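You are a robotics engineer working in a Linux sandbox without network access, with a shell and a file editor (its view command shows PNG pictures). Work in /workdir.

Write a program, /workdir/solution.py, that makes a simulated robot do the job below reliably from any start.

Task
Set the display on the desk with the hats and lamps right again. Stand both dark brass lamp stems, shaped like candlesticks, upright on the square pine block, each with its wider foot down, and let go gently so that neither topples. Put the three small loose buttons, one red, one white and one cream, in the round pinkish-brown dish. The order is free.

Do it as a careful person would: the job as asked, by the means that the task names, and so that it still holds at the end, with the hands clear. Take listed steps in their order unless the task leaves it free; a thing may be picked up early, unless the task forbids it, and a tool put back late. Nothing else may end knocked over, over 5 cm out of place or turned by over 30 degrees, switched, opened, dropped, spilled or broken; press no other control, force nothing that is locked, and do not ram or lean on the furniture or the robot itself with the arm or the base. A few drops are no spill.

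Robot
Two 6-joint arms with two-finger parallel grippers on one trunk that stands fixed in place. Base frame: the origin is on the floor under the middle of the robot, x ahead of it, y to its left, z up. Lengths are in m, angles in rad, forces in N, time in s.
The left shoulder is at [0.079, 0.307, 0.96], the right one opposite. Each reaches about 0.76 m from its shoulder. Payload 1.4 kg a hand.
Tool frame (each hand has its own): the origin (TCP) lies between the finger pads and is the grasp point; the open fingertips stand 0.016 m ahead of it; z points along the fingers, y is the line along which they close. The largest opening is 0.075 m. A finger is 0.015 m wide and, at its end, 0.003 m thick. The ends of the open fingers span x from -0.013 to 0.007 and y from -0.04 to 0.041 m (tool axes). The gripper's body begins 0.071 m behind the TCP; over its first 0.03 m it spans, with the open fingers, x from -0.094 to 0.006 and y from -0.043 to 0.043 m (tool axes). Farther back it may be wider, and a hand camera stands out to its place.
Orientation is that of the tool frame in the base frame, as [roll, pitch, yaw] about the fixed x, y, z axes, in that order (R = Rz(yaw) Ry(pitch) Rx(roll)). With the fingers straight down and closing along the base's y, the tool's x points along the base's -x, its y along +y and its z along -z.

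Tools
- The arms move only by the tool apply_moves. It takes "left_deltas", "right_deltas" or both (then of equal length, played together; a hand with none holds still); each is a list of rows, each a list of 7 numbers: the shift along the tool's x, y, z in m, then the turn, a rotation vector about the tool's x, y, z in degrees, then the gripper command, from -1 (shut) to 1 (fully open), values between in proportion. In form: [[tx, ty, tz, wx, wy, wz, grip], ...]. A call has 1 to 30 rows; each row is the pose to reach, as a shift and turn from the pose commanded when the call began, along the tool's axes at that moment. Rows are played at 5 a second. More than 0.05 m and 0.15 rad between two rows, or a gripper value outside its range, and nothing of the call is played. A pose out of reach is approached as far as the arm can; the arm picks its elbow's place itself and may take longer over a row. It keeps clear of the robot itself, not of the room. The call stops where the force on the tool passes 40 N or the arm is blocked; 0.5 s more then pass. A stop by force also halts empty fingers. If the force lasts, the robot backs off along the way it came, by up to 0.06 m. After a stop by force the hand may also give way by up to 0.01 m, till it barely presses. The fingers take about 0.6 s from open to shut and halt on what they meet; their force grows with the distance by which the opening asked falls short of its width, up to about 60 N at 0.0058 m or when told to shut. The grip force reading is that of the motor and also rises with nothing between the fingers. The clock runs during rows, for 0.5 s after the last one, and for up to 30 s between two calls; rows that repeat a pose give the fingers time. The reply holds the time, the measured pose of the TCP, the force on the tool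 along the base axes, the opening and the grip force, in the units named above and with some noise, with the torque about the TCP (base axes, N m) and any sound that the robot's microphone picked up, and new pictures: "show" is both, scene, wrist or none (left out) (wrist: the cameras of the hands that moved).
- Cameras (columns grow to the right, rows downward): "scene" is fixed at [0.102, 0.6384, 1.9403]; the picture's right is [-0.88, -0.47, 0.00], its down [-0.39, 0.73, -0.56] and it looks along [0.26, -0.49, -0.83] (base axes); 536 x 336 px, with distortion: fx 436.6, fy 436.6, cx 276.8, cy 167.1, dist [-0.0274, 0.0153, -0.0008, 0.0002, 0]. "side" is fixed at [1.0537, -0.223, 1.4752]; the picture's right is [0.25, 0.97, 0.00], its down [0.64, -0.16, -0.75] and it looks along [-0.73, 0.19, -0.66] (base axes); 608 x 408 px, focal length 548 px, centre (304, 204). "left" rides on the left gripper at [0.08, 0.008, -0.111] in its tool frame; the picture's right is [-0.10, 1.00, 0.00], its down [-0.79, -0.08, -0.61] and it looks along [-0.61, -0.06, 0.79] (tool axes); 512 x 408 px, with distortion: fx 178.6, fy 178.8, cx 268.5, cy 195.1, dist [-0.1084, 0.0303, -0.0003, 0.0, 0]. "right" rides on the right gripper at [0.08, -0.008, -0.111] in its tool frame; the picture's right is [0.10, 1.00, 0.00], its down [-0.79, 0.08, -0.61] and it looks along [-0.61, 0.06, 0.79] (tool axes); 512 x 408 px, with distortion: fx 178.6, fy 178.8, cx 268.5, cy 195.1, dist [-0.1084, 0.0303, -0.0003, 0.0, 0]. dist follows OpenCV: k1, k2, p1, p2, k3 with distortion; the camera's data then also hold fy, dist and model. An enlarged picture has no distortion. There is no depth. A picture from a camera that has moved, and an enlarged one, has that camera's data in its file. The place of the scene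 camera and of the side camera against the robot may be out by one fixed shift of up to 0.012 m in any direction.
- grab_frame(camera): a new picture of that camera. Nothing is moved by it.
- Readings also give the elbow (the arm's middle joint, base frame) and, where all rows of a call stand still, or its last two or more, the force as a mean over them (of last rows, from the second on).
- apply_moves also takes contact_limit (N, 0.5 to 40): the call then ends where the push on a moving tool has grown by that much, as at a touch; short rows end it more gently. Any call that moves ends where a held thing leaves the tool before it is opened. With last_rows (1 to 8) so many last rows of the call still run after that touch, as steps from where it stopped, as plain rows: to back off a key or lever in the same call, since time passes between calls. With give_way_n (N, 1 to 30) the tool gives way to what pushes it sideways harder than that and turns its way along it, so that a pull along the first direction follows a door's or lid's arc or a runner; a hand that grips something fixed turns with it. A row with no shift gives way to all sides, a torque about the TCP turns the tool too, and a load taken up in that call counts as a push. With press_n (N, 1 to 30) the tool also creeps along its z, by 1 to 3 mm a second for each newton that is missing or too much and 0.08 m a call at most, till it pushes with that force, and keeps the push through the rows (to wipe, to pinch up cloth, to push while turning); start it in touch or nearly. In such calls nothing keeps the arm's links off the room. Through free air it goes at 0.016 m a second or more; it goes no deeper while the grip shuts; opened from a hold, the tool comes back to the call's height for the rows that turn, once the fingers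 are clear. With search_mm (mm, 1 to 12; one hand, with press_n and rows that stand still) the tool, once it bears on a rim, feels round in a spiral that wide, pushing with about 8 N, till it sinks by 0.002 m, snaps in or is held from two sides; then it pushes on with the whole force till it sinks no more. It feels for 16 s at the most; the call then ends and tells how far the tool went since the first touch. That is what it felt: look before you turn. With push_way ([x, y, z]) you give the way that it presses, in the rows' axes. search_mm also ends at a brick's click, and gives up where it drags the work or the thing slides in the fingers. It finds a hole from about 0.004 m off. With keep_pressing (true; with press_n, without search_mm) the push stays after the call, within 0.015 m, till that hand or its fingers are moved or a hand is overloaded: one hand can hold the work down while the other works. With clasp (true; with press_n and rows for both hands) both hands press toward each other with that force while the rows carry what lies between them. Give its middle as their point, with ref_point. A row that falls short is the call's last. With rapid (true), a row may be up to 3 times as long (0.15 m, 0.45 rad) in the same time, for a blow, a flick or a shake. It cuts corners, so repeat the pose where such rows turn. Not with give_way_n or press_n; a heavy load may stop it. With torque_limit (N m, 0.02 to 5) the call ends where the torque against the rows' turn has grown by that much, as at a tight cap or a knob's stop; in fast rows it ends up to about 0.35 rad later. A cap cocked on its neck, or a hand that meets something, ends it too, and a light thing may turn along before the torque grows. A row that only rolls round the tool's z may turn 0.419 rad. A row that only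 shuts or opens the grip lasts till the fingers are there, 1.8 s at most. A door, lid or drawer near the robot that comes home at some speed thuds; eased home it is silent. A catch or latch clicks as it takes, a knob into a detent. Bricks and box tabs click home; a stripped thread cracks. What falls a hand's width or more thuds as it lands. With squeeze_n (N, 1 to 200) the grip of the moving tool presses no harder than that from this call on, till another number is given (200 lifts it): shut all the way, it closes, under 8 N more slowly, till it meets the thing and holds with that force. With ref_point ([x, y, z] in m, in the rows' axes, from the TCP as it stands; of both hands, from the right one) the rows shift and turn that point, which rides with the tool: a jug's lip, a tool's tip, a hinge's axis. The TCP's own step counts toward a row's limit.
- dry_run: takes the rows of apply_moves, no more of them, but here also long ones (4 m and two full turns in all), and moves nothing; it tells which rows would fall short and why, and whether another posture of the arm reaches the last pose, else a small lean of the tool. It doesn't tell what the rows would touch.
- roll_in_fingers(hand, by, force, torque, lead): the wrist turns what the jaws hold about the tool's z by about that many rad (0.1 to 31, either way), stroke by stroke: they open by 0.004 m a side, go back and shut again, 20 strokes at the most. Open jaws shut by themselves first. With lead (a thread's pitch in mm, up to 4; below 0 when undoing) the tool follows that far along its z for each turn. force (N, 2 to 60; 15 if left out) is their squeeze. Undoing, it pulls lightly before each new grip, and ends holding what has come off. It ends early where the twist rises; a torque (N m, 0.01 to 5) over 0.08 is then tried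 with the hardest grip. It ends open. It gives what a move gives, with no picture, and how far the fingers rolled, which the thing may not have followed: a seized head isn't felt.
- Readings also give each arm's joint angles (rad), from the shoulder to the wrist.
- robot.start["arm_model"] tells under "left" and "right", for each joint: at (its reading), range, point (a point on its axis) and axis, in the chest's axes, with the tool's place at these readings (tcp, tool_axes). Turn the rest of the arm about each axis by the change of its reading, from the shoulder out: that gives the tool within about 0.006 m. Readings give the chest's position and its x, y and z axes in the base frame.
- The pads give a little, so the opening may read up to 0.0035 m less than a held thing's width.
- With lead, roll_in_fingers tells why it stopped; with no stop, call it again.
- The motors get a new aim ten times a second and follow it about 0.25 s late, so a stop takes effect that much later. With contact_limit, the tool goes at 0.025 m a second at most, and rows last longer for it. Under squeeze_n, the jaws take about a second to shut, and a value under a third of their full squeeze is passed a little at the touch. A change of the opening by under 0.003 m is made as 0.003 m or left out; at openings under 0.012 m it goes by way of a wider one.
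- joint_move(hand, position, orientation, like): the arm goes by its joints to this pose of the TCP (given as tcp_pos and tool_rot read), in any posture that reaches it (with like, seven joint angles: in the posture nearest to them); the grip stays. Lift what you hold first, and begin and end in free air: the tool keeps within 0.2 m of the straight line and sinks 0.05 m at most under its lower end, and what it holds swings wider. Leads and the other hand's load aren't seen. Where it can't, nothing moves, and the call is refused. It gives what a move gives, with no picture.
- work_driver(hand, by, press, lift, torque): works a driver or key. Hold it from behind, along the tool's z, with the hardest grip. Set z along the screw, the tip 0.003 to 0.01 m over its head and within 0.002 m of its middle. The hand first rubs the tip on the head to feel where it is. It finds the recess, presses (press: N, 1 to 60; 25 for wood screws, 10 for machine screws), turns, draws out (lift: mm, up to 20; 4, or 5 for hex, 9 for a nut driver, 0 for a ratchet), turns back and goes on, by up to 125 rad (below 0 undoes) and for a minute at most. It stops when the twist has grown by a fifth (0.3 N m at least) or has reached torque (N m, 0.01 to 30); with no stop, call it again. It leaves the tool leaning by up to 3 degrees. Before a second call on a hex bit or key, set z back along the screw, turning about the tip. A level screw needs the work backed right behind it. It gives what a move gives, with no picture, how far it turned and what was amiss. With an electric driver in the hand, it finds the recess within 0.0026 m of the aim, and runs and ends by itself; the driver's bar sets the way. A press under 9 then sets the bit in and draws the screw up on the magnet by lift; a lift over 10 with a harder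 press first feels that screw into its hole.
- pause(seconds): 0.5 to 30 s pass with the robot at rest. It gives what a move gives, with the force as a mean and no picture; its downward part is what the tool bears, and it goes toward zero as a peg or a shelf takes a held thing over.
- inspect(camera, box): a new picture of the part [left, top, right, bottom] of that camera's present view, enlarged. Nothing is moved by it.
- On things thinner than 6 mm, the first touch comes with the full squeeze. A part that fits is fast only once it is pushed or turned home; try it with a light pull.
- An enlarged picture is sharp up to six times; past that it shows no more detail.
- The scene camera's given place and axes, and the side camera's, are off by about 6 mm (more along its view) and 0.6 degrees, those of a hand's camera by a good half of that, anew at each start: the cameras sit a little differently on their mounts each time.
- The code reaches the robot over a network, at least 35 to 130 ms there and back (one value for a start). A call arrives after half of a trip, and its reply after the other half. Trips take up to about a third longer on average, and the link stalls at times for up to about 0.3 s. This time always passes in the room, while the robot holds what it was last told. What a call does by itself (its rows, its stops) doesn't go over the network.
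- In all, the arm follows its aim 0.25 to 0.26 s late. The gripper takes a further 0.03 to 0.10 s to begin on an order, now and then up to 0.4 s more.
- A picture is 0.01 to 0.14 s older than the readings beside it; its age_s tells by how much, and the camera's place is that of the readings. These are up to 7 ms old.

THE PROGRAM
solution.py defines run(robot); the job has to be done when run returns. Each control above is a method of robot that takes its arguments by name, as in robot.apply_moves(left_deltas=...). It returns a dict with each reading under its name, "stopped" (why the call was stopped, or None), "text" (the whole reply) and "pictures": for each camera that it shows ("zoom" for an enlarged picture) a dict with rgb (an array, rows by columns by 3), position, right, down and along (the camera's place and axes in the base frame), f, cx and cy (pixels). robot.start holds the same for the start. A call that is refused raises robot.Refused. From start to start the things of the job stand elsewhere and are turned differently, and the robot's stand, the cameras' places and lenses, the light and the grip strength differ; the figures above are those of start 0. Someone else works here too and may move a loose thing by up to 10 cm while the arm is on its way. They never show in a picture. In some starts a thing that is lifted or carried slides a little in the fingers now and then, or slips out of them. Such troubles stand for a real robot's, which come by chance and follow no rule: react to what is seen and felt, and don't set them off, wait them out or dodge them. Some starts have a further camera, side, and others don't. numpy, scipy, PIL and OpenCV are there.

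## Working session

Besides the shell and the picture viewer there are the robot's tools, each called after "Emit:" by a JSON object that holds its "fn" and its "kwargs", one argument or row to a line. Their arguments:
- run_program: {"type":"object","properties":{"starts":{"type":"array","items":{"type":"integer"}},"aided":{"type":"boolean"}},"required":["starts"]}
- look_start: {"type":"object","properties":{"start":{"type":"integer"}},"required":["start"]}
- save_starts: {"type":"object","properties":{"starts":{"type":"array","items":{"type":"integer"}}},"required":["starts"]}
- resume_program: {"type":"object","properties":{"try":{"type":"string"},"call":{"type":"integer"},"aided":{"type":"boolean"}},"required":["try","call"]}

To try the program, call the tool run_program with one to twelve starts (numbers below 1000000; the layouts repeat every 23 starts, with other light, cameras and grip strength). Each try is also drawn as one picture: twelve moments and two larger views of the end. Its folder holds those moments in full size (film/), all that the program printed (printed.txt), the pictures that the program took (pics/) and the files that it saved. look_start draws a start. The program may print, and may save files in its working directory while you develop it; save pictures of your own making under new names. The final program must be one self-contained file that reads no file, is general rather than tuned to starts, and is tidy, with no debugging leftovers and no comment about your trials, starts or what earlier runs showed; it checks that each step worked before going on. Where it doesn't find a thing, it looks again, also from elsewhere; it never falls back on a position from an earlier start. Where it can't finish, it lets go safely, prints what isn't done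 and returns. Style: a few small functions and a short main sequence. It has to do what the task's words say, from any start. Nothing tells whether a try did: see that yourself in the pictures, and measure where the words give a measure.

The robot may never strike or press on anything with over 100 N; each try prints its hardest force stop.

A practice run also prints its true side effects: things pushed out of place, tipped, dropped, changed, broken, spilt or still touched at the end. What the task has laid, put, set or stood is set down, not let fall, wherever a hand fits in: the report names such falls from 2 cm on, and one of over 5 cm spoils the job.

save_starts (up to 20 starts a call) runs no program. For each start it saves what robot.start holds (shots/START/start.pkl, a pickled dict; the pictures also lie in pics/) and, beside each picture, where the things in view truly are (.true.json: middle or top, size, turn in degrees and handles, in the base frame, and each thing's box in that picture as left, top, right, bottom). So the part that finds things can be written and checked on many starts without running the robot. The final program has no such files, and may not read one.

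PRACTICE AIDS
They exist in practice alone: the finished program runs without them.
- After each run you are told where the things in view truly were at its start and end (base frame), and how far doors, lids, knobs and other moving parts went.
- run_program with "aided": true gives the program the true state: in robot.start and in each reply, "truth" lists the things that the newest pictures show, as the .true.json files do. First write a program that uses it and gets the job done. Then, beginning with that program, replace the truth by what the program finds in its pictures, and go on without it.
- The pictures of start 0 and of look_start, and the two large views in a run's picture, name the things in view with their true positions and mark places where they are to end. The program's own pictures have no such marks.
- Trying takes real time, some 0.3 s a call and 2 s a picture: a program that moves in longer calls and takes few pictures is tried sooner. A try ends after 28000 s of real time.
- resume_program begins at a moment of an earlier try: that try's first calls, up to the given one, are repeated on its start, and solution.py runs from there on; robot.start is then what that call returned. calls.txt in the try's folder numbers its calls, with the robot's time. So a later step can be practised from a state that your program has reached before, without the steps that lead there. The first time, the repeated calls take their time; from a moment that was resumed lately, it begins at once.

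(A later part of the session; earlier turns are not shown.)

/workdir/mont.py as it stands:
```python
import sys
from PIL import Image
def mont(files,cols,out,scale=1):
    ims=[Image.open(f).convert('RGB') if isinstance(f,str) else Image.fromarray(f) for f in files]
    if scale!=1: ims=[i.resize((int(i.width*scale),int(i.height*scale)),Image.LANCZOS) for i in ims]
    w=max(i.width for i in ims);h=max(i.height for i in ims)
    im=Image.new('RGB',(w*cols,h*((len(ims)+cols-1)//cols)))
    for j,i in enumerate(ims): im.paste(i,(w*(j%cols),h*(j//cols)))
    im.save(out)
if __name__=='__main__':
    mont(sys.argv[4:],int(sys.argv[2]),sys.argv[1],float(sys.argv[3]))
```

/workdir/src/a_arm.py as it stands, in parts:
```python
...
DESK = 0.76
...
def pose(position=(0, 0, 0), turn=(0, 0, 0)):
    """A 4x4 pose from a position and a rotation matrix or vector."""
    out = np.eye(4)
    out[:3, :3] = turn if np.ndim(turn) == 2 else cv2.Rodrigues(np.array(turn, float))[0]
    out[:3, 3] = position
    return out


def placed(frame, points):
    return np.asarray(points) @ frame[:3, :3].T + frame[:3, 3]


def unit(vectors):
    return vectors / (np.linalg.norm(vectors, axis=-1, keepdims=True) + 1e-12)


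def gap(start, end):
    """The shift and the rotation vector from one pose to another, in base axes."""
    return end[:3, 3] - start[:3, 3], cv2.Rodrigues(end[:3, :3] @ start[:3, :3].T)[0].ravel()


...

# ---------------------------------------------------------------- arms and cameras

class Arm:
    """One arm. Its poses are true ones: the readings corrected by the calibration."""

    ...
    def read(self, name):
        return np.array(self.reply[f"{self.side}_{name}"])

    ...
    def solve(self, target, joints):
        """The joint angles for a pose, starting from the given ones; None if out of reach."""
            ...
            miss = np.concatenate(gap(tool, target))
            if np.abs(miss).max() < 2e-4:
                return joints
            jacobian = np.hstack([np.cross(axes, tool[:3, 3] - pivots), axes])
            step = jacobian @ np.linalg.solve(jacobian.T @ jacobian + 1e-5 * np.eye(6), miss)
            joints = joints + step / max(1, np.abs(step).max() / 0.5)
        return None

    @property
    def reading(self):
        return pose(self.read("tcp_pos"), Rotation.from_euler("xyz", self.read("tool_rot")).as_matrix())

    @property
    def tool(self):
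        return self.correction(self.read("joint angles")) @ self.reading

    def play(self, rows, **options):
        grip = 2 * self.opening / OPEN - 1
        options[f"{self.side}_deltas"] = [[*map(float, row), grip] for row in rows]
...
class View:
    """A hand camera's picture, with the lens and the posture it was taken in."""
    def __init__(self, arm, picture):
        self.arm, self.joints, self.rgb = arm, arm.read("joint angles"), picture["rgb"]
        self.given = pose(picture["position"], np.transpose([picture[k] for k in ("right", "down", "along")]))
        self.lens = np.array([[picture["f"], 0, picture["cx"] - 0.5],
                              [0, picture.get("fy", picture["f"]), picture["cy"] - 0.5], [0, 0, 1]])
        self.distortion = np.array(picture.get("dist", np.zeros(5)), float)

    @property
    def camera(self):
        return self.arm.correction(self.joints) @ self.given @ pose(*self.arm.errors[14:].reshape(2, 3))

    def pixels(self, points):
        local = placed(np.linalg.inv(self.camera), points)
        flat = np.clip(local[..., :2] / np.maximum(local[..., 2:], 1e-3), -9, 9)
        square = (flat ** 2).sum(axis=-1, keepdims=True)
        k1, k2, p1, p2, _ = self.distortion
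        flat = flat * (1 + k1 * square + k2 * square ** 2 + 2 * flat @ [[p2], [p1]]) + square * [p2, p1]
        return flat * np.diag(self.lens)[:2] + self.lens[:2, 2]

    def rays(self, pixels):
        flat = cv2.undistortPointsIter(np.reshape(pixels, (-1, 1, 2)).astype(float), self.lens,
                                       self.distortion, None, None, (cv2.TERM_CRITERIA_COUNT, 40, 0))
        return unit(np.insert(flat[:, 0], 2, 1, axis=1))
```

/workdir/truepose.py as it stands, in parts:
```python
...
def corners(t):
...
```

Emit:
{"fn": "run_program", "kwargs": {
  "starts": [0,1,4,7,11,14,15,21],
  "aided": true
}}

```text
start 0: the program ran to its end; ended at 47 s after 26 calls; force stops 0; side effects: none; picture: runs/006_start0/film.png
truly, at the start (base frame, m): tarnished brass stem middle [0.59, 0.148, 0.832], turned -65.0 degrees; pine lamp plinth middle [0.491, 0.032, 0.777], turned -135.0 degrees; tarnished brass stem middle [0.466, -0.209, 0.832], turned -137.0 degrees; red button middle [0.53, -0.218, 0.762], turned -161.0 degrees; pin dish middle [0.525, -0.097, 0.772], turned -135.0 degrees; white button middle [0.598, -0.197, 0.762], turned -165.0 degrees; cream button middle [0.564, -0.331, 0.762], turned -92.0 degrees; needle book middle [0.403, -0.092, 0.767], turned -125.0 degrees; sketch pad middle [0.382, -0.608, 0.959], turned -127.0 degrees; candle bulb middle [0.689, -0.038, 1.107], turned -135.0 degrees; black felt cloche middle [0.714, -0.262, 0.835], turned -135.0 degrees
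truly, at the end (base frame, m): tarnished brass stem middle [0.59, 0.148, 0.832], turned -65.0 degrees; pine lamp plinth middle [0.491, 0.032, 0.777], turned -135.0 degrees; tarnished brass stem middle [0.466, -0.209, 0.832], turned -137.0 degrees; red button middle [0.53, -0.218, 0.762], turned -161.0 degrees; pin dish middle [0.525, -0.097, 0.772], turned -135.0 degrees; white button middle [0.598, -0.197, 0.762], turned -165.0 degrees; cream button middle [0.564, -0.331, 0.762], turned -92.0 degrees; needle book middle [0.403, -0.092, 0.767], turned -125.0 degrees; sketch pad middle [0.382, -0.608, 0.959], turned -127.0 degrees; candle bulb middle [0.689, -0.038, 1.107], turned -135.0 degrees; black felt cloche middle [0.714, -0.262, 0.835], turned -135.0 degrees
truly, parts that move: desk drawer three slides from 0 (shut) to 287 (open) mm: 0 at the start, 0 to 0 on the way, 0 at the end

start 1: the program ran to its end; ended at 48 s after 26 calls; force stops 0; side effects: none; picture: runs/006_start1/film.png
truly, at the start (base frame, m): tarnished brass stem middle [0.487, 0.121, 0.832], turned 134.0 degrees; pine lamp plinth middle [0.421, 0.032, 0.777], turned -135.0 degrees; tarnished brass stem middle [0.383, -0.181, 0.832], turned 127.0 degrees; red button middle [0.564, -0.161, 0.762], turned 81.0 degrees; pin dish middle [0.455, -0.097, 0.772], turned -135.0 degrees; white button middle [0.508, -0.199, 0.762], turned -26.0 degrees; cream button middle [0.486, -0.322, 0.762], turned -74.0 degrees; needle book middle [0.332, -0.092, 0.767], turned -125.0 degrees; sketch pad middle [0.311, -0.608, 0.959], turned -127.0 degrees; black felt cloche middle [0.643, -0.262, 0.835], turned -135.0 degrees; candle bulb middle [0.618, -0.038, 1.107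], turned -135.0 degrees; tapered stone lamp middle [0.618, -0.038, 0.912], turned -135.0 degrees; bare shade frame middle [0.705, 0.238, 1.061], turned -135.0 degrees
truly, at the end (base frame, m): tarnished brass stem middle [0.487, 0.121, 0.832], turned 134.0 degrees; pine lamp plinth middle [0.421, 0.032, 0.777], turned -135.0 degrees; tarnished brass stem middle [0.383, -0.181, 0.832], turned 127.0 degrees; red button middle [0.564, -0.161, 0.762], turned 81.0 degrees; pin dish middle [0.455, -0.097, 0.772], turned -135.0 degrees; white button middle [0.508, -0.199, 0.762], turned -26.0 degrees; cream button middle [0.486, -0.322, 0.762], turned -74.0 degrees; needle book middle [0.332, -0.092, 0.767], turned -125.0 degrees; sketch pad middle [0.311, -0.608, 0.959], turned -127.0 degrees; black felt cloche middle [0.643, -0.262, 0.835], turned -135.0 degrees; candle bulb middle [0.618, -0.038, 1.107], turned -135.0 degrees; tapered stone lamp middle [0.618, -0.038, 0.912], turned -135.0 degrees
truly, parts that move: desk drawer three slides from 0 (shut) to 287 (open) mm: 0 at the start, 0 to 0 on the way, 0 at the end

start 4: the program ran to its end; ended at 50 s after 26 calls; force stops 0; side effects: none; picture: runs/006_start4/film.png
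truly, at the start (base frame, m): tarnished brass stem middle [0.627, 0.127, 0.832], turned -94.0 degrees; pine lamp plinth middle [0.456, -0.004, 0.777], turned -135.0 degrees; tarnished brass stem middle [0.555, -0.209, 0.832], turned 164.0 degrees; red button middle [0.462, -0.286, 0.762], turned 8.0 degrees; pin dish middle [0.49, -0.132, 0.772], turned -135.0 degrees; white button middle [0.482, -0.246, 0.762], turned -46.0 degrees; cream button middle [0.427, -0.212, 0.762], turned 37.0 degrees; needle book middle [0.368, -0.127, 0.767], turned -125.0 degrees; sketch pad middle [0.346, -0.643, 0.959], turned -127.0 degrees; black felt cloche middle [0.679, -0.297, 0.835], turned -135.0 degrees; candle bulb middle [0.653, -0.074, 1.107], turned -135.0 degrees; tapered stone lamp middle [0.653, -0.074, 0.912], turned -135.0 degrees
truly, at the end (base frame, m): tarnished brass stem middle [0.627, 0.127, 0.832], turned -94.0 degrees; pine lamp plinth middle [0.456, -0.004, 0.777], turned -135.0 degrees; tarnished brass stem middle [0.555, -0.209, 0.832], turned 164.0 degrees; red button middle [0.462, -0.286, 0.762], turned 8.0 degrees; pin dish middle [0.49, -0.132, 0.772], turned -135.0 degrees; white button middle [0.482, -0.246, 0.762], turned -46.0 degrees; cream button middle [0.427, -0.212, 0.762], turned 37.0 degrees; needle book middle [0.368, -0.127, 0.767], turned -125.0 degrees; sketch pad middle [0.346, -0.643, 0.959], turned -127.0 degrees; black felt cloche middle [0.679, -0.297, 0.835], turned -135.0 degrees; candle bulb middle [0.653, -0.074, 1.107], turned -135.0 degrees; tapered stone lamp middle [0.653, -0.074, 0.912], turned -135.0 degrees
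truly, parts that move: desk drawer three slides from 0 (shut) to 287 (open) mm: 0 at the start, 0 to 0 on the way, 0 at the end

start 7: the program ran to its end; ended at 48 s after 26 calls; force stops 0; side effects: none; picture: runs/006_start7/film.png
truly, at the start (base frame, m): tarnished brass stem middle [0.514, 0.084, 0.832], turned -37.0 degrees; pine lamp plinth middle [0.456, -0.004, 0.777], turned -135.0 degrees; tarnished brass stem middle [0.423, -0.206, 0.832], turned -114.0 degrees; red button middle [0.512, -0.273, 0.762], turned -18.0 degrees; pin dish middle [0.544, -0.187, 0.772], turned 45.0 degrees; white button middle [0.528, -0.344, 0.762], turned 26.0 degrees; cream button middle [0.469, -0.289, 0.762], turned -52.0 degrees; needle book middle [0.368, -0.127, 0.767], turned -125.0 degrees; sketch pad middle [0.346, -0.643, 0.959], turned -127.0 degrees; black felt cloche middle [0.679, -0.297, 0.835], turned -135.0 degrees; candle bulb middle [0.653, -0.074, 1.107], turned -135.0 degrees; tapered stone lamp middle [0.653, -0.074, 0.912], turned -135.0 degrees
truly, at the end (base frame, m): tarnished brass stem middle [0.514, 0.084, 0.832], turned -37.0 degrees; pine lamp plinth middle [0.456, -0.004, 0.777], turned -135.0 degrees; tarnished brass stem middle [0.423, -0.206, 0.832], turned -114.0 degrees; red button middle [0.512, -0.273, 0.762], turned -18.0 degrees; pin dish middle [0.544, -0.187, 0.772], turned 45.0 degrees; white button middle [0.528, -0.344, 0.762], turned 26.0 degrees; cream button middle [0.469, -0.289, 0.762], turned -52.0 degrees; needle book middle [0.368, -0.127, 0.767], turned -125.0 degrees; sketch pad middle [0.346, -0.643, 0.959], turned -127.0 degrees; black felt cloche middle [0.679, -0.297,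 0.835], turned -135.0 degrees; candle bulb middle [0.653, -0.074, 1.107], turned -135.0 degrees; tapered stone lamp middle [0.653, -0.074, 0.912], turned -135.0 degrees
truly, parts that move: desk drawer three slides from 0 (shut) to 287 (open) mm: 0 at the start, 0 to 0 on the way, 0 at the end

start 11: the program ran to its end; ended at 48 s after 26 calls; force stops 0; side effects: none; picture: runs/006_start11/film.png
truly, at the start (base frame, m): tarnished brass stem middle [0.67, -0.013, 0.832], turned -47.0 degrees; pine lamp plinth middle [0.456, -0.074, 0.777], turned -135.0 degrees; tarnished brass stem middle [0.426, -0.325, 0.832], turned 145.0 degrees; red button middle [0.564, -0.276, 0.762], turned 49.0 degrees; pin dish middle [0.49, -0.203, 0.772], turned -135.0 degrees; white button middle [0.523, -0.425, 0.762], turned 103.0 degrees; cream button middle [0.541, -0.317, 0.762], turned -63.0 degrees; needle book middle [0.368, -0.198, 0.767], turned -125.0 degrees; candle bulb middle [0.653, -0.144, 1.107], turned -135.0 degrees; tapered stone lamp middle [0.653, -0.144, 0.912], turned -135.0 degrees; black felt cloche middle [0.679, -0.368, 0.835], turned -135.0 degrees; sketch pad middle [0.346, -0.714, 0.959], turned -127.0 degrees
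truly, at the end (base frame, m): tarnished brass stem middle [0.67, -0.013, 0.832], turned -47.0 degrees; pine lamp plinth middle [0.456, -0.074, 0.777], turned -135.0 degrees; tarnished brass stem middle [0.426, -0.325, 0.832], turned 145.0 degrees; red button middle [0.564, -0.276, 0.762], turned 49.0 degrees; pin dish middle [0.49, -0.203, 0.772], turned -135.0 degrees; white button middle [0.523, -0.425, 0.762], turned 103.0 degrees; cream button middle [0.541, -0.317, 0.762], turned -63.0 degrees; needle book middle [0.368, -0.198, 0.767], turned -125.0 degrees; candle bulb middle [0.653, -0.144, 1.107], turned -135.0 degrees; tapered stone lamp middle [0.653, -0.144, 0.912], turned -135.0 degrees; black felt cloche middle [0.679, -0.368, 0.835], turned -135.0 degrees; sketch pad middle [0.346, -0.714, 0.959], turned -127.0 degrees
truly, parts that move: desk drawer three slides from 0 (shut) to 287 (open) mm: 0 at the start, 0 to 0 on the way, 0 at the end

start 14: the program ran to its end; ended at 49 s after 26 calls; force stops 0; side effects: none; picture: runs/006_start14/film.png
truly, at the start (base frame, m): tarnished brass stem middle [0.654, 0.172, 0.832], turned 6.0 degrees; pine lamp plinth middle [0.527, 0.138, 0.777], turned -135.0 degrees; tarnished brass stem middle [0.513, -0.124, 0.832], turned 59.0 degrees; red button middle [0.61, -0.11, 0.762], turned -114.0 degrees; pin dish middle [0.561, 0.009, 0.772], turned -135.0 degrees; white button middle [0.557, -0.151, 0.762], turned 40.0 degrees; cream button middle [0.6, -0.229, 0.762], turned -100.0 degrees; needle book middle [0.438, 0.014, 0.767], turned -125.0 degrees; sketch pad middle [0.417, -0.502, 0.959], turned -127.0 degrees
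truly, at the end (base frame, m): tarnished brass stem middle [0.654, 0.172, 0.832], turned 6.0 degrees; pine lamp plinth middle [0.527, 0.138, 0.777], turned -135.0 degrees; tarnished brass stem middle [0.513, -0.124, 0.832], turned 59.0 degrees; red button middle [0.61, -0.11, 0.762], turned -114.0 degrees; pin dish middle [0.561, 0.009, 0.772], turned -135.0 degrees; white button middle [0.557, -0.151, 0.762], turned 40.0 degrees; cream button middle [0.6, -0.229, 0.762], turned -100.0 degrees; needle book middle [0.438, 0.014, 0.767], turned -125.0 degrees; sketch pad middle [0.417, -0.502, 0.959], turned -127.0 degrees
truly, parts that move: desk drawer three slides from 0 (shut) to 287 (open) mm: 0 at the start, 0 to 0 on the way, 0 at the end

start 15: the program ran to its end; ended at 49 s after 26 calls; force stops 0; side effects: none; picture: runs/006_start15/film.png
truly, at the start (base frame, m): tarnished brass stem middle [0.554, 0.006, 0.832], turned -171.0 degrees; pine lamp plinth middle [0.456, -0.074, 0.777], turned -135.0 degrees; tarnished brass stem middle [0.55, -0.283, 0.832], turned -34.0 degrees; red button middle [0.514, -0.425, 0.762], turned -171.0 degrees; pin dish middle [0.49, -0.203, 0.772], turned -135.0 degrees; white button middle [0.529, -0.337, 0.762], turned -61.0 degrees; cream button middle [0.468, -0.304, 0.762], turned -164.0 degrees; needle book middle [0.368, -0.198, 0.767], turned -125.0 degrees; candle bulb middle [0.653, -0.144, 1.107], turned -135.0 degrees; tapered stone lamp middle [0.653, -0.144, 0.912], turned -135.0 degrees; black felt cloche middle [0.679, -0.368, 0.835], turned -135.0 degrees
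truly, at the end (base frame, m): tarnished brass stem middle [0.554, 0.006, 0.832], turned -171.0 degrees; pine lamp plinth middle [0.456, -0.074, 0.777], turned -135.0 degrees; tarnished brass stem middle [0.55, -0.283, 0.832], turned -34.0 degrees; red button middle [0.514, -0.425, 0.762], turned -171.0 degrees; pin dish middle [0.49, -0.203, 0.772], turned -135.0 degrees; white button middle [0.529, -0.337, 0.762], turned -61.0 degrees; cream button middle [0.468, -0.304, 0.762], turned -164.0 degrees; needle book middle [0.368, -0.198, 0.767], turned -125.0 degrees; candle bulb middle [0.653, -0.144, 1.107], turned -135.0 degrees; tapered stone lamp middle [0.653, -0.144, 0.912], turned -135.0 degrees; black felt cloche middle [0.679, -0.368, 0.835], turned -135.0 degrees
truly, parts that move: desk drawer three slides from 0 (shut) to 287 (open) mm: 0 at the start, 0 to 0 on the way, 0 at the end

start 21: the program ran to its end; ended at 48 s after 26 calls; force stops 0; side effects: none; picture: runs/006_start21/film.png
truly, at the start (base frame, m): tarnished brass stem middle [0.595, 0.151, 0.832], turned 92.0 degrees; pine lamp plinth middle [0.514, 0.056, 0.777], turned 54.0 degrees; tarnished brass stem middle [0.416, -0.245, 0.832], turned -127.0 degrees; red button middle [0.544, -0.239, 0.762], turned 170.0 degrees; pin dish middle [0.49, -0.132, 0.772], turned -135.0 degrees; white button middle [0.58, -0.212, 0.762], turned -153.0 degrees; cream button middle [0.472, -0.272, 0.762], turned 17.0 degrees; needle book middle [0.368, -0.127, 0.767], turned -125.0 degrees; candle bulb middle [0.653, -0.074, 1.107], turned -135.0 degrees; tapered stone lamp middle [0.653, -0.074, 0.912], turned -135.0 degrees; black felt cloche middle [0.679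, -0.297, 0.835], turned -135.0 degrees; sketch pad middle [0.346, -0.643, 0.959], turned -127.0 degrees
truly, at the end (base frame, m): tarnished brass stem middle [0.595, 0.151, 0.832], turned 92.0 degrees; pine lamp plinth middle [0.514, 0.056, 0.777], turned 54.0 degrees; tarnished brass stem middle [0.416, -0.245, 0.832], turned -127.0 degrees; red button middle [0.544, -0.239, 0.762], turned 170.0 degrees; pin dish middle [0.49, -0.132, 0.772], turned -135.0 degrees; white button middle [0.58, -0.212, 0.762], turned -153.0 degrees; cream button middle [0.472, -0.272, 0.762], turned 17.0 degrees; needle book middle [0.368, -0.127, 0.767], turned -125.0 degrees; candle bulb middle [0.653, -0.074, 1.107], turned -135.0 degrees; tapered stone lamp middle [0.653, -0.074, 0.912], turned -135.0 degrees; black felt cloche middle [0.679, -0.297, 0.835], turned -135.0 degrees; sketch pad middle [0.346, -0.643, 0.959], turned -127.0 degrees
truly, parts that move: desk drawer three slides from 0 (shut) to 287 (open) mm: 0 at the start, 0 to 0 on the way, 0 at the end
```

```bash
cd /workdir; python3 - <<'E'
s=open('src/a_arm.py').read()
s=s.replace('''        self.distortion = np.array(picture.get("dist", np.zeros(5)), float)
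''','''        self.distortion = np.array(picture.get("dist", np.zeros(5)), float)
        self.locate()
        self.free = np.ones(self.rgb.shape[:2], np.uint8)
        for part in hand_parts(arm.read("grip_width"))[:-1]:
            outline = cv2.convexHull(self.pixels(placed(arm.tool, part)).astype(np.int32))
            cv2.fillConvexPoly(self.free, outline, 0)
        self.free = cv2.erode(self.free, None, iterations=int(picture["f"] / 50))
''').replace('''    @property
    def camera(self):
        return self.arm''','''    def locate(self):
        self.camera = self.arm''')
s=s.replace('''

# ---------------------------------------------------------------- arms and cameras
''','''

def hand_parts(opening):
    """Corners of the hand's convex parts in the tool frame: fingers, body, barrel, camera."""
    def box(*spans):
        return np.array(list(itertools.product(*spans)))
    finger = np.vstack([box((-0.01, 0.007), (0, 0.004), [0.016]),
                        box((-0.09, 0.007), (0, 0.026), (-0.058, -0.075))]) + [0, opening / 2, 0]
    return [finger, finger * [1, -1, 1], box((-0.094, 0.007), (-0.045, 0.045), (-0.071, -0.095)),
            box((-0.076, -0.014), (-0.03, 0.03), (-0.09, -0.17)),
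            box((-0.014, 0.1), (-0.018, 0.018), (-0.108, -0.135))]


# ---------------------------------------------------------------- arms and cameras
''')
open('src/a_arm.py','w').write(s)
E
cat > src/b_cal.py <<'E'


def landmarks(view):
    grey = np.sqrt(cv2.cvtColor(view.rgb, cv2.COLOR_RGB2GRAY) * 255.0).astype(np.uint8)
    finder = cv2.SIFT_create(contrastThreshold=0.02, enable_precise_upscale=True)
    spots, looks = finder.detectAndCompute(grey, view.free)
    return view.rays([spot.pt for spot in spots]), np.sqrt(looks / looks.sum(axis=1, keepdims=True))


def calibrate(arms, views):
    """Fit the joints' and camera mounts' errors so that rays to the same landmark meet."""
    marks, pairs = [landmarks(view) for view in views], []
    for i, j in itertools.combinations(range(len(views)), 2):
        found = [(i, j, marks[i][0][best.queryIdx], marks[j][0][best.trainIdx])
                 for best, second in cv2.BFMatcher().knnMatch(marks[i][1], marks[j][1], k=2)
                 if best.distance < 0.7 * second.distance]
        if len(found) >= 10 and np.linalg.norm(gap(views[i].camera, views[j].camera)[0]) > 0.03:
            pairs += found
    first, second, first_ray, second_ray = (np.array(column) for column in zip(*pairs))
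    spread = np.tile([0.05] * 7 + [0.03] * 7 + [0.003] * 3 + [0.005] * 3, len(arms))

    def misses(errors, tolerance):
        for arm, own in zip(arms, np.split(errors * spread, len(arms))):
            arm.errors = own
        for view in views:
            view.locate()
        cameras = np.array([view.camera for view in views])
        one = np.einsum("nij,nj->ni", cameras[first, :3, :3], first_ray)
        other = np.einsum("nij,nj->ni", cameras[second, :3, :3], second_ray)
        base = unit(cameras[second, :3, 3] - cameras[first, :3, 3])
        normals = np.cross(base, [one, other])
        miss = (normals[0] * other).sum(axis=1) / np.sqrt((normals ** 2).sum(axis=(0, 2))) / tolerance
        return np.concatenate([np.sign(miss) * np.sqrt(np.log1p(miss ** 2)), errors])

    errors = np.zeros(len(spread))
    for tolerance in (0.03, 0.008, 0.003):
        fit = least_squares(misses, errors, args=(tolerance,), max_nfev=12, ftol=1e-5)
        errors = fit.x
    return np.mean(np.abs(misses(errors, 0.003)) < 1), len(first)
E
cat > off.py <<'E'
import pickle,time,sys,glob,os
import numpy as np
np.set_printoptions(precision=2,suppress=True,linewidth=200)
for f in sorted(glob.glob('/workdir/src/*.py')): exec(compile(open(f).read(),f,'exec'))
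from mont import mont
def load(run,cache=True):
    start,log=pickle.load(open(f'{run}/log.pkl','rb'))
    class R: pass
    R.start=start
    arms={s:Arm(R,s) for s in('right','left')}; views=[]
    for side,reply,pic in [(s,start,start['pictures'][s]) for s in arms]+log:
        arms[side].reply=reply; views.append(View(arms[side],pic))
    cf='cache/'+os.path.basename(run)+'.pkl'
    if cache and os.path.exists(cf):
        for a,e in zip(arms.values(),pickle.load(open(cf,'rb'))): a.errors=e
        for v in views: v.locate()
    else:
        t=time.time(); q=calibrate(list(arms.values()),views); print(run,q,round(time.time()-t))
        os.makedirs('cache',exist_ok=True); pickle.dump([a.errors for a in arms.values()],open(cf,'wb'))
    return arms,views,start.get('truth')
E
cat > t1.py <<'E'
from off import *
import truepose
ims=[]
for run in sorted(glob.glob('runs/006_*')):
    arms,views,T=load(run,False)
    for a in arms.values(): print('  ',np.degrees(a.errors[:7]),np.degrees(a.errors[7:14]),a.errors[14:17]*1000,np.degrees(a.errors[17:]))
    for v in (views[4],views[-6]):
        im=v.rgb.copy()
        for t in T:
            if any(u in t['name'] for u in truepose.USE):
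                for x,y in v.pixels(truepose.corners(t)): cv2.circle(im,(int(round(x)),int(round(y))),1,(0,255,0),-1)
        im[v.free==0,2]=120
        ims.append(im)
mont(ims[:8],4,'pics/m.png',.9)
E
OMP_NUM_THREADS=1 python3 t1.py
```

```text
runs/006_start0 (np.float64(0.6566375746440055), 4314) 10
   [ 3.05  0.1   0.   -0.23 -2.41  4.44  2.21] [ 0.    1.03  0.    0.33 -1.8   0.74  0.  ] [ 0.4  -1.47 -0.91] [0.07 0.07 0.06]
   [-1.53  0.72 -0.    0.66  2.45  0.92  0.52] [-0.    0.61 -0.   -1.32  1.28  0.92 -0.  ] [-0.38 -2.14 -9.57] [0.19 0.04 0.06]
runs/006_start1 (np.float64(0.7061382310294828), 4098) 10
   [ 0.69  0.7   0.   -1.56 -1.88 -1.    1.05] [-0.    0.64  0.    1.73 -0.91  1.84  0.  ] [ 2.69 -0.2  -4.82] [-0.03 -0.17 -0.21]
   [-1.61 -0.43  0.    1.21 -0.32 -1.43 -0.43] [ 0.    1.68  0.   -2.64  3.33  2.33  0.  ] [ 2.08  1.   -0.1 ] [0.02 0.18 0.12]
runs/006_start11 (np.float64(0.7252374491180461), 5856) 12
   [ 2.46  0.67  0.   -1.38 -0.53  0.63  1.54] [-0.    0.95  0.    1.93 -1.8  -0.42 -0.  ] [-1.53  0.83  3.33] [-0.08  0.03  0.06]
   [-1.49  0.89  0.   -1.69  5.81  1.52 -2.1 ] [0.   0.9  0.   2.9  6.91 2.75 0.  ] [-1.34 -3.27 -3.89] [0.17 0.01 0.05]
runs/006_start14 (np.float64(0.6941228851291185), 4452) 10
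   [ 0.82 -0.19 -0.   -0.69  1.82 -1.04  0.93] [-0.    1.98 -0.    2.46 -0.6   1.39  0.  ] [ 2.29 -0.34  4.76] [ 0.41 -0.22 -0.23]
   [-0.85  0.68 -0.    0.54  3.65 -0.   -0.29] [-0.    0.9   0.   -0.09  0.65  1.51 -0.  ] [-3.45 -0.23  0.74] [-0.02 -0.02  0.05]
runs/006_start15 (np.float64(0.7083253220534512), 5161) 10
   [ 2.23  0.72 -0.   -0.96 -0.47  1.83 -1.28] [ 0.    0.75 -0.    1.49  0.84  0.63 -0.01] [ 0.4  -1.02 -3.7 ] [-0.24 -0.21 -0.16]
   [-1.69 -0.05 -0.    0.9   3.6  -0.85 -1.29] [-0.    1.1   0.    0.19  3.88  5.44 -0.  ] [-0.59  1.63  1.55] [ 0.51 -0.07 -0.  ]
runs/006_start21 (np.float64(0.6794556794556794), 5251) 11
   [ 0.87  0.24 -0.   -0.68 -1.06 -0.89  0.03] [ 0.    1.14 -0.    1.7  -0.51  1.99  0.  ] [-5.11  1.32 -7.57] [ 0.15 -0.26 -0.12]
   [-1.44  0.36  0.    1.07  1.   -1.37 -5.03] [ 0.    0.9   0.   -1.9   0.75  2.25 -0.  ] [2.38 5.16 0.62] [ 0.13 -0.04 -0.02]
runs/006_start4 (np.float64(0.6629560915275201), 4811) 11
   [ 1.92  0.73 -0.   -0.88  1.16 -0.84 -2.7 ] [ 0.    0.44  0.    1.63 -0.47  2.68  0.  ] [ 1.2  -1.15 -8.21] [0.29 0.01 0.01]
   [-2.34  1.2  -0.   -0.41  6.66  0.43 -0.17] [ 0.    0.2   0.    0.82  1.84 -1.29  0.  ] [ 1.56 -1.64  0.65] [ 0.03 -0.3  -0.25]
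runs/006_start7 (np.float64(0.7005325686194183), 4842) 10
   [-0.28 -0.47 -0.   -0.29  1.7   0.44 -0.48] [-0.    1.56 -0.    1.32  1.23  1.53 -0.  ] [-1.72  0.84 -7.59] [0.06 0.1  0.15]
   [ 0.6   0.37  0.   -0.69  0.71  0.18  3.97] [-0.    0.82 -0.   -0.26  0.47  3.07  0.  ] [2.27 1.65 0.36] [-0.13  0.43  0.2 ]
```

View /workdir/pics/m.png

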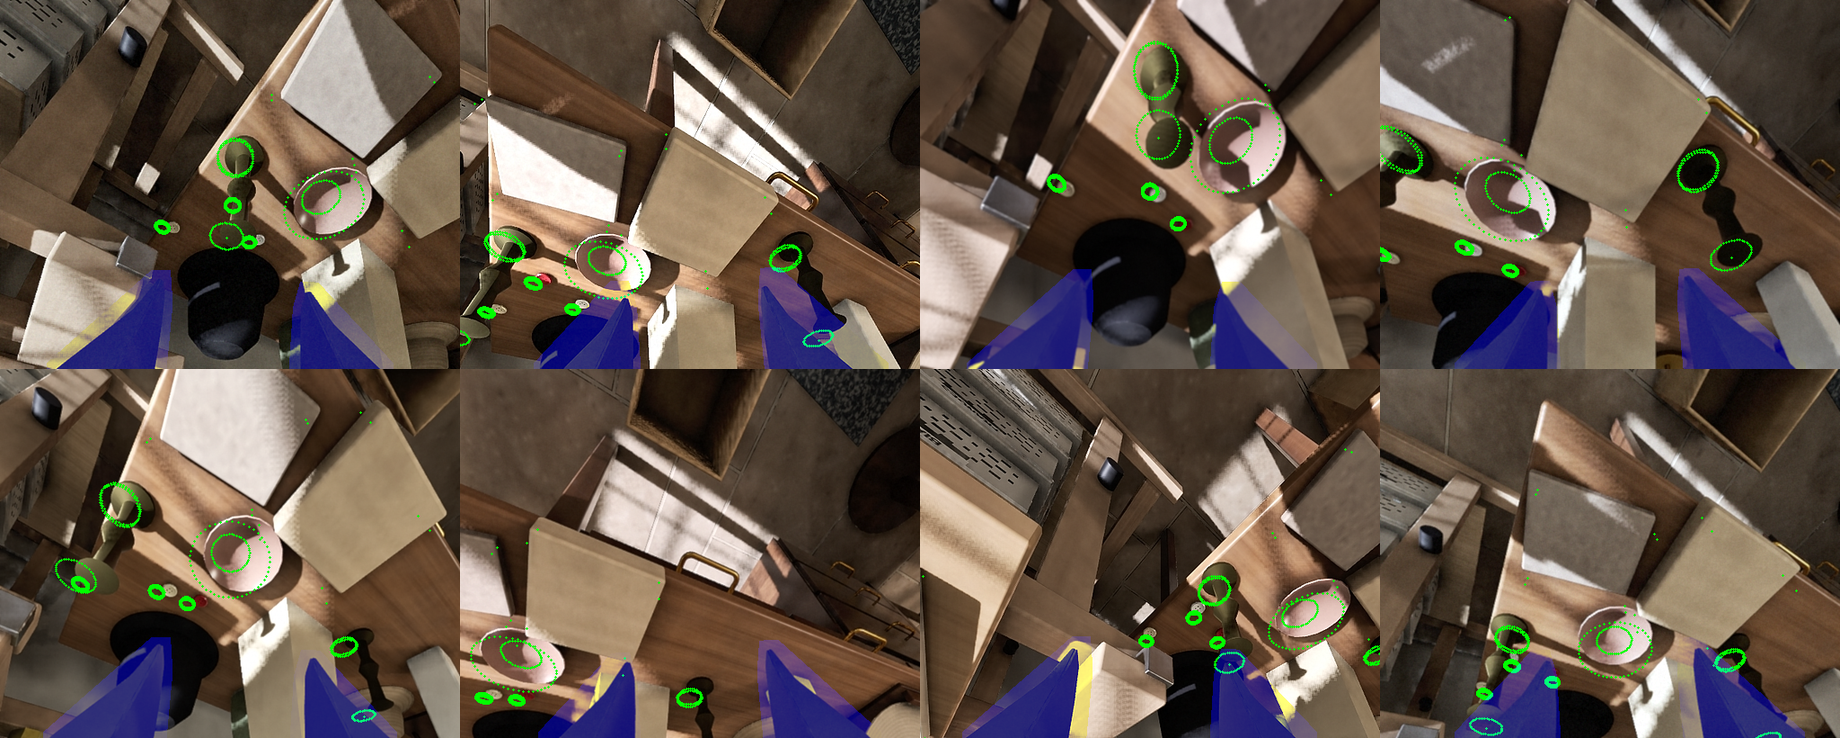

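```bash
cd /workdir; cat >> src/a_arm.py <<'E'

    def colours(self, points):
        """The colours seen at a 2-D array of points, and where these are in plain view."""
        spots = self.pixels(points).astype(np.float32)
        return (cv2.remap(self.rgb.astype(np.float32), spots, None, cv2.INTER_LINEAR, None, cv2.BORDER_REPLICATE),
                cv2.remap(self.free, spots, None, cv2.INTER_NEAREST) > 0)
E
cat > t2.py <<'E'
from off import *
import warnings; warnings.simplefilter('ignore')
ims=[]
for run in ('runs/006_start1','runs/006_start7','runs/006_start21'):
    arms,views,T=load(run)
    x,y=np.meshgrid(np.arange(.85,.25,-.002),np.arange(.4,-.55,-.002),indexing='ij')
    for z in(.004,.024,.034):
        P=np.stack([x,y,0*x+DESK+z],-1); C=[];F=0;W=1e-6
        for v in views:
            c,ok=v.colours(P); el=unit(v.camera[:3,3]-P)[...,2]; ok&=el>.45
            C.append(np.where(ok[...,None],c,np.nan))
            l=np.log(c+12); l=cv2.GaussianBlur(np.dstack([l.mean(-1),3*(l[...,0]-l[...,1]),3*(l[...,1]-l[...,2])]),(0,0),.6)
            gx,gy=np.gradient(l,axis=(0,1)); g=((gx+1j*gy)**2).sum(-1); g=g/(np.abs(g)+.06**2)
            F=F+g*ok;W=W+ok
        if z==.004: ims.append(np.nan_to_num(np.nanmedian(C,0)).astype(np.uint8))
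        ims.append(np.dstack([(np.abs(F/(W+2))*255).astype(np.uint8)]*3))
mont(ims,4,'pics/m.png')
E
time python3 t2.py
```

```text
real	0m8.969s
user	0m8.335s
sys	0m0.751s
```

View /workdir/pics/m.png

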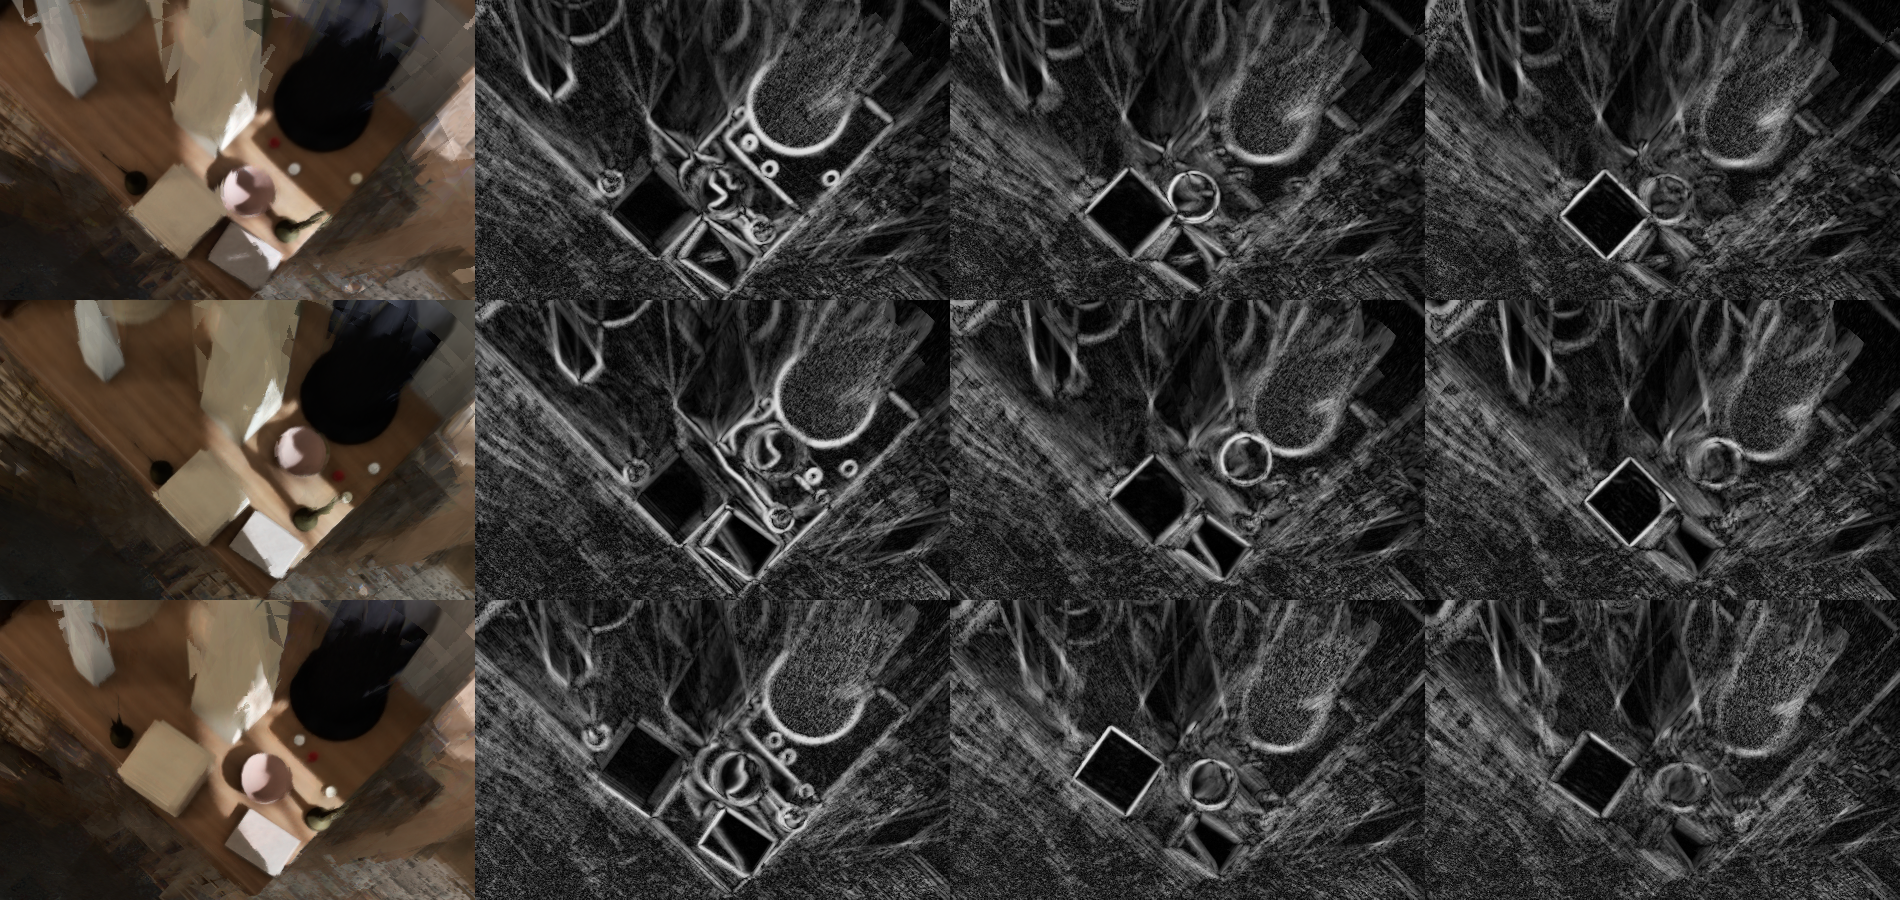

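```bash
cd /workdir; cat > src/c_see.py <<'E'


# ---------------------------------------------------------------- finding things

def lathe(*profile):
    """The convex pieces of a round thing, from (height, radius) pairs."""
    angles = np.linspace(0, 2 * np.pi, 32, endpoint=False)
    rings = [np.column_stack([r * np.cos(angles), r * np.sin(angles), 0 * angles + z]) for z, r in profile]
    return [np.vstack(pair) for pair in zip(rings, rings[1:])]


SHAPES = {
    "button": lathe((0.0007, 0.0108), (0.0043, 0.0108)),
    "dish": lathe((0, 0.025), (0.0235, 0.0495)),
    "block": [np.array(list(itertools.product((-0.0645, 0.0645), (-0.0645, 0.0645), (0.001, 0.034))))],
    "stem": lathe((0, 0.0215), (0.006, 0.0215), (0.014, 0.009), (0.052, 0.0078), (0.071, 0.015),
                  (0.09, 0.008), (0.131, 0.0093), (0.14, 0.0168), (0.145, 0.001)),
}


def tones(colours):
    """Brightness, redness and yellowness on a logarithmic scale."""
    return np.log(colours + 12) @ np.float32([[1 / 3, 3, 0], [1 / 3, -3, 2], [1 / 3, 0, -2]])


def outline(view, kind, frame):
    """Points on a thing's outline (its own frame) and their outward directions in the picture."""
    covered, points, normals = np.zeros_like(view.free), [], []
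    for piece in SHAPES[kind]:
        flat = view.pixels(placed(frame, piece))
        order = cv2.convexHull(flat.astype(np.float32), returnPoints=False).ravel()
        cv2.fillConvexPoly(covered, (16 * flat[order]).astype(np.int32), 1, shift=4)
        order = np.append(order, order[0])
        sides = np.diff(flat[order], axis=0)
        run = np.append(0, np.cumsum(np.linalg.norm(sides, axis=1)))
        stops = np.arange(0, run[-1], max(1.5, run[-1] / 100))
        points.append(np.transpose([np.interp(stops, run, column) for column in piece[order].T]))
        normals.append(unit(sides @ [[0, -1], [1, 0]])[np.searchsorted(run[:-1], stops, "right") - 1])
    points, normals = np.vstack(points), np.vstack(normals)
    outside = view.pixels(placed(frame, points)) + 1.8 * normals
    seen = ndimage.map_coordinates(view.free & ~covered, outside.T[::-1], order=0) > 0
    return points[seen], normals[seen]


def edges(view, kind, frame, reach):
    """For each outline point: how far off (m) the nearest edge lies, its strength, and
    how the point moves toward it with a shift and turn of the thing."""
    points, normals = outline(view, kind, frame)
    if len(points) < 8:
        return np.zeros((0, 8))
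    points = placed(frame, points)
    spots = view.pixels(points)
    slope = ((view.pixels(points[:, None] + 1e-4 * np.eye(3)) - spots[:, None]) * normals[:, None]).sum(2) * 1e4
    scale = np.linalg.norm(slope, axis=1, keepdims=True)
    steps = np.arange(-20, 21) * np.maximum(reach / 8, 0.5 / scale)
    across = (spots[:, None] + (steps * scale)[..., None] * normals[:, None]).astype(np.float32)
    profile = tones(cv2.remap(view.rgb.astype(np.float32), across, None, cv2.INTER_LINEAR, None, cv2.BORDER_REPLICATE))
    change = np.linalg.norm(ndimage.gaussian_filter(profile, (1, 1, 0), order=(0, 1, 0)), axis=2)
    change *= cv2.remap(view.free, across, None, cv2.INTER_NEAREST)
    peaks = change * (change == ndimage.maximum_filter1d(change, 3))
    merit = peaks ** 2 / (peaks ** 2 + 0.04 ** 2) * np.exp(-0.5 * (steps / np.maximum(reach, 1 / scale)) ** 2)
    offsets = np.take_along_axis(steps, (merit * np.sqrt(peaks)).argmax(axis=1)[:, None], 1)
    return np.column_stack([offsets, merit.max(axis=1), slope / scale, np.cross(points - frame[:3, 3], slope / scale)])


def fitted(views, kind, frame, slack=(0.01, 0.01, 0.004, 0, 0, 0), reach=0.005):
    """The pose near frame in which the thing's outline lies on edges, and the share that does."""
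    slack = np.array(slack)
    for width in np.geomspace(reach, 0.001, 6):
        rows = np.vstack([edges(view, kind, frame, width) for view in views])
        if len(rows) < 20:
            return frame, 0.0
        offsets, merit, slopes, change = rows[:, 0], rows[:, 1], rows[:, 2:] * slack, np.zeros(6)
        for _ in range(4):
            weighted = slopes.T * merit * 30 / len(rows) / (width ** 2 + 4 * (offsets - slopes @ change) ** 2)
            change = np.linalg.solve(weighted @ slopes + np.eye(6), weighted @ offsets)
        shift, turn = np.split(change * slack, 2)
        frame = pose(frame[:3, 3] + shift, pose(turn=turn)[:3, :3] @ frame[:3, :3])
    return frame, merit.mean()
E
cat >> off.py <<'E'
def truths(T):
    out=[]
    for t in T:
        for k,n in(('button','button'),('dish','dish'),('block','plinth'),('stem','stem')):
            if n in t['name']: out.append((k,pose([*t['centre'][:2],t['foot_top_z'][0]],[0,0,np.radians(t['yaw'])]),t['name']))
    return sorted(out,key=lambda o:o[0])
E
cat > t3.py <<'E'
from off import *
for run in sorted(glob.glob('runs/006_*')):
    arms,views,T=load(run,len(sys.argv)<2); o=''
    for k,f,n in truths(T):
        g=max((fitted(views,k,pose(turn=[0,0,a])@f,(.01,.01,.01,0,0,.05*(k=='block')),.008) for a in(0,.025)),key=lambda r:r[1])
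        o+=f'{k[:2]} {np.round((g[0][:3,3]-f[:3,3])*1000).astype(int)} {g[1]:.2f} '
    print(run[-3:],o)
E
export OMP_NUM_THREADS=1; time python3 t3.py
```

```text
rt0 bl [-6 12 -7] 0.82 bu [ 3 14 -8] 0.73 bu [ 7 -5 -5] 0.61 bu [ 7 13 -9] 0.83 di [  1  14 -10] 0.75 st [-8 16 -9] 0.79 st [ 4 10 -7] 0.71 
rt1 bl [ 1  7 -1] 0.76 bu [ 4 12 -3] 0.58 bu [ 5 11  1] 0.79 bu [ 8 10  1] 0.79 di [ 5 10 -3] 0.64 st [ 1  9 -4] 0.71 st [7 8 1] 0.66 
t11 bl [-11  14  -3] 0.75 bu [ 9 10  1] 0.39 bu [ 6 17 -5] 0.72 bu [ 0 19 -3] 0.90 di [-2 17 -5] 0.63 st [ 3 19 -2] 0.32 st [ 2 14 -1] 0.63 
t14 bl [-8 19 -5] 0.44 bu [ 1  0 -2] 0.45 bu [ 8 12 -4] 0.41 bu [ 0 -6  0] 0.48 di [-2 16  0] 0.33 st [-6 14  0] 0.41 st [ 3 14 -1] 0.41 
t15 bl [-10   8  -6] 0.64 bu [ 6 -4 -1] 0.41 bu [  3 -10  -2] 0.34 bu [16 14  2] 0.31 di [-2  9 -8] 0.61 st [-4 13 -1] 0.28 st [ 3 13 -7] 0.46 
t21 bl [-7  8 -7] 0.81 bu [-1 14 -3] 0.49 bu [16 12 -1] 0.53 bu [-2  6 -4] 0.77 di [-2  8 -8] 0.79 st [-7 10 -9] 0.74 st [ 0  6 -3] 0.69 
rt4 bl [-10   4  -3] 0.42 bu [-3 -5 -2] 0.44 bu [ 5 -5 -2] 0.40 bu [10 13 -3] 0.21 di [ 2 13 -3] 0.23 st [-1 17 -2] 0.36 st [ 2 -2 -1] 0.49 
rt7 bl [-9 -5 -1] 0.76 bu [-2  0 -1] 0.39 bu [-12  -3   0] 0.71 bu [11 10  1] 0.50 di [-8 -6 -3] 0.71 st [-6 -6 -2] 0.72 st [-3 -4 -7] 0.43 
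real	0m20.258s
user	0m19.552s
sys	0m0.215s
```

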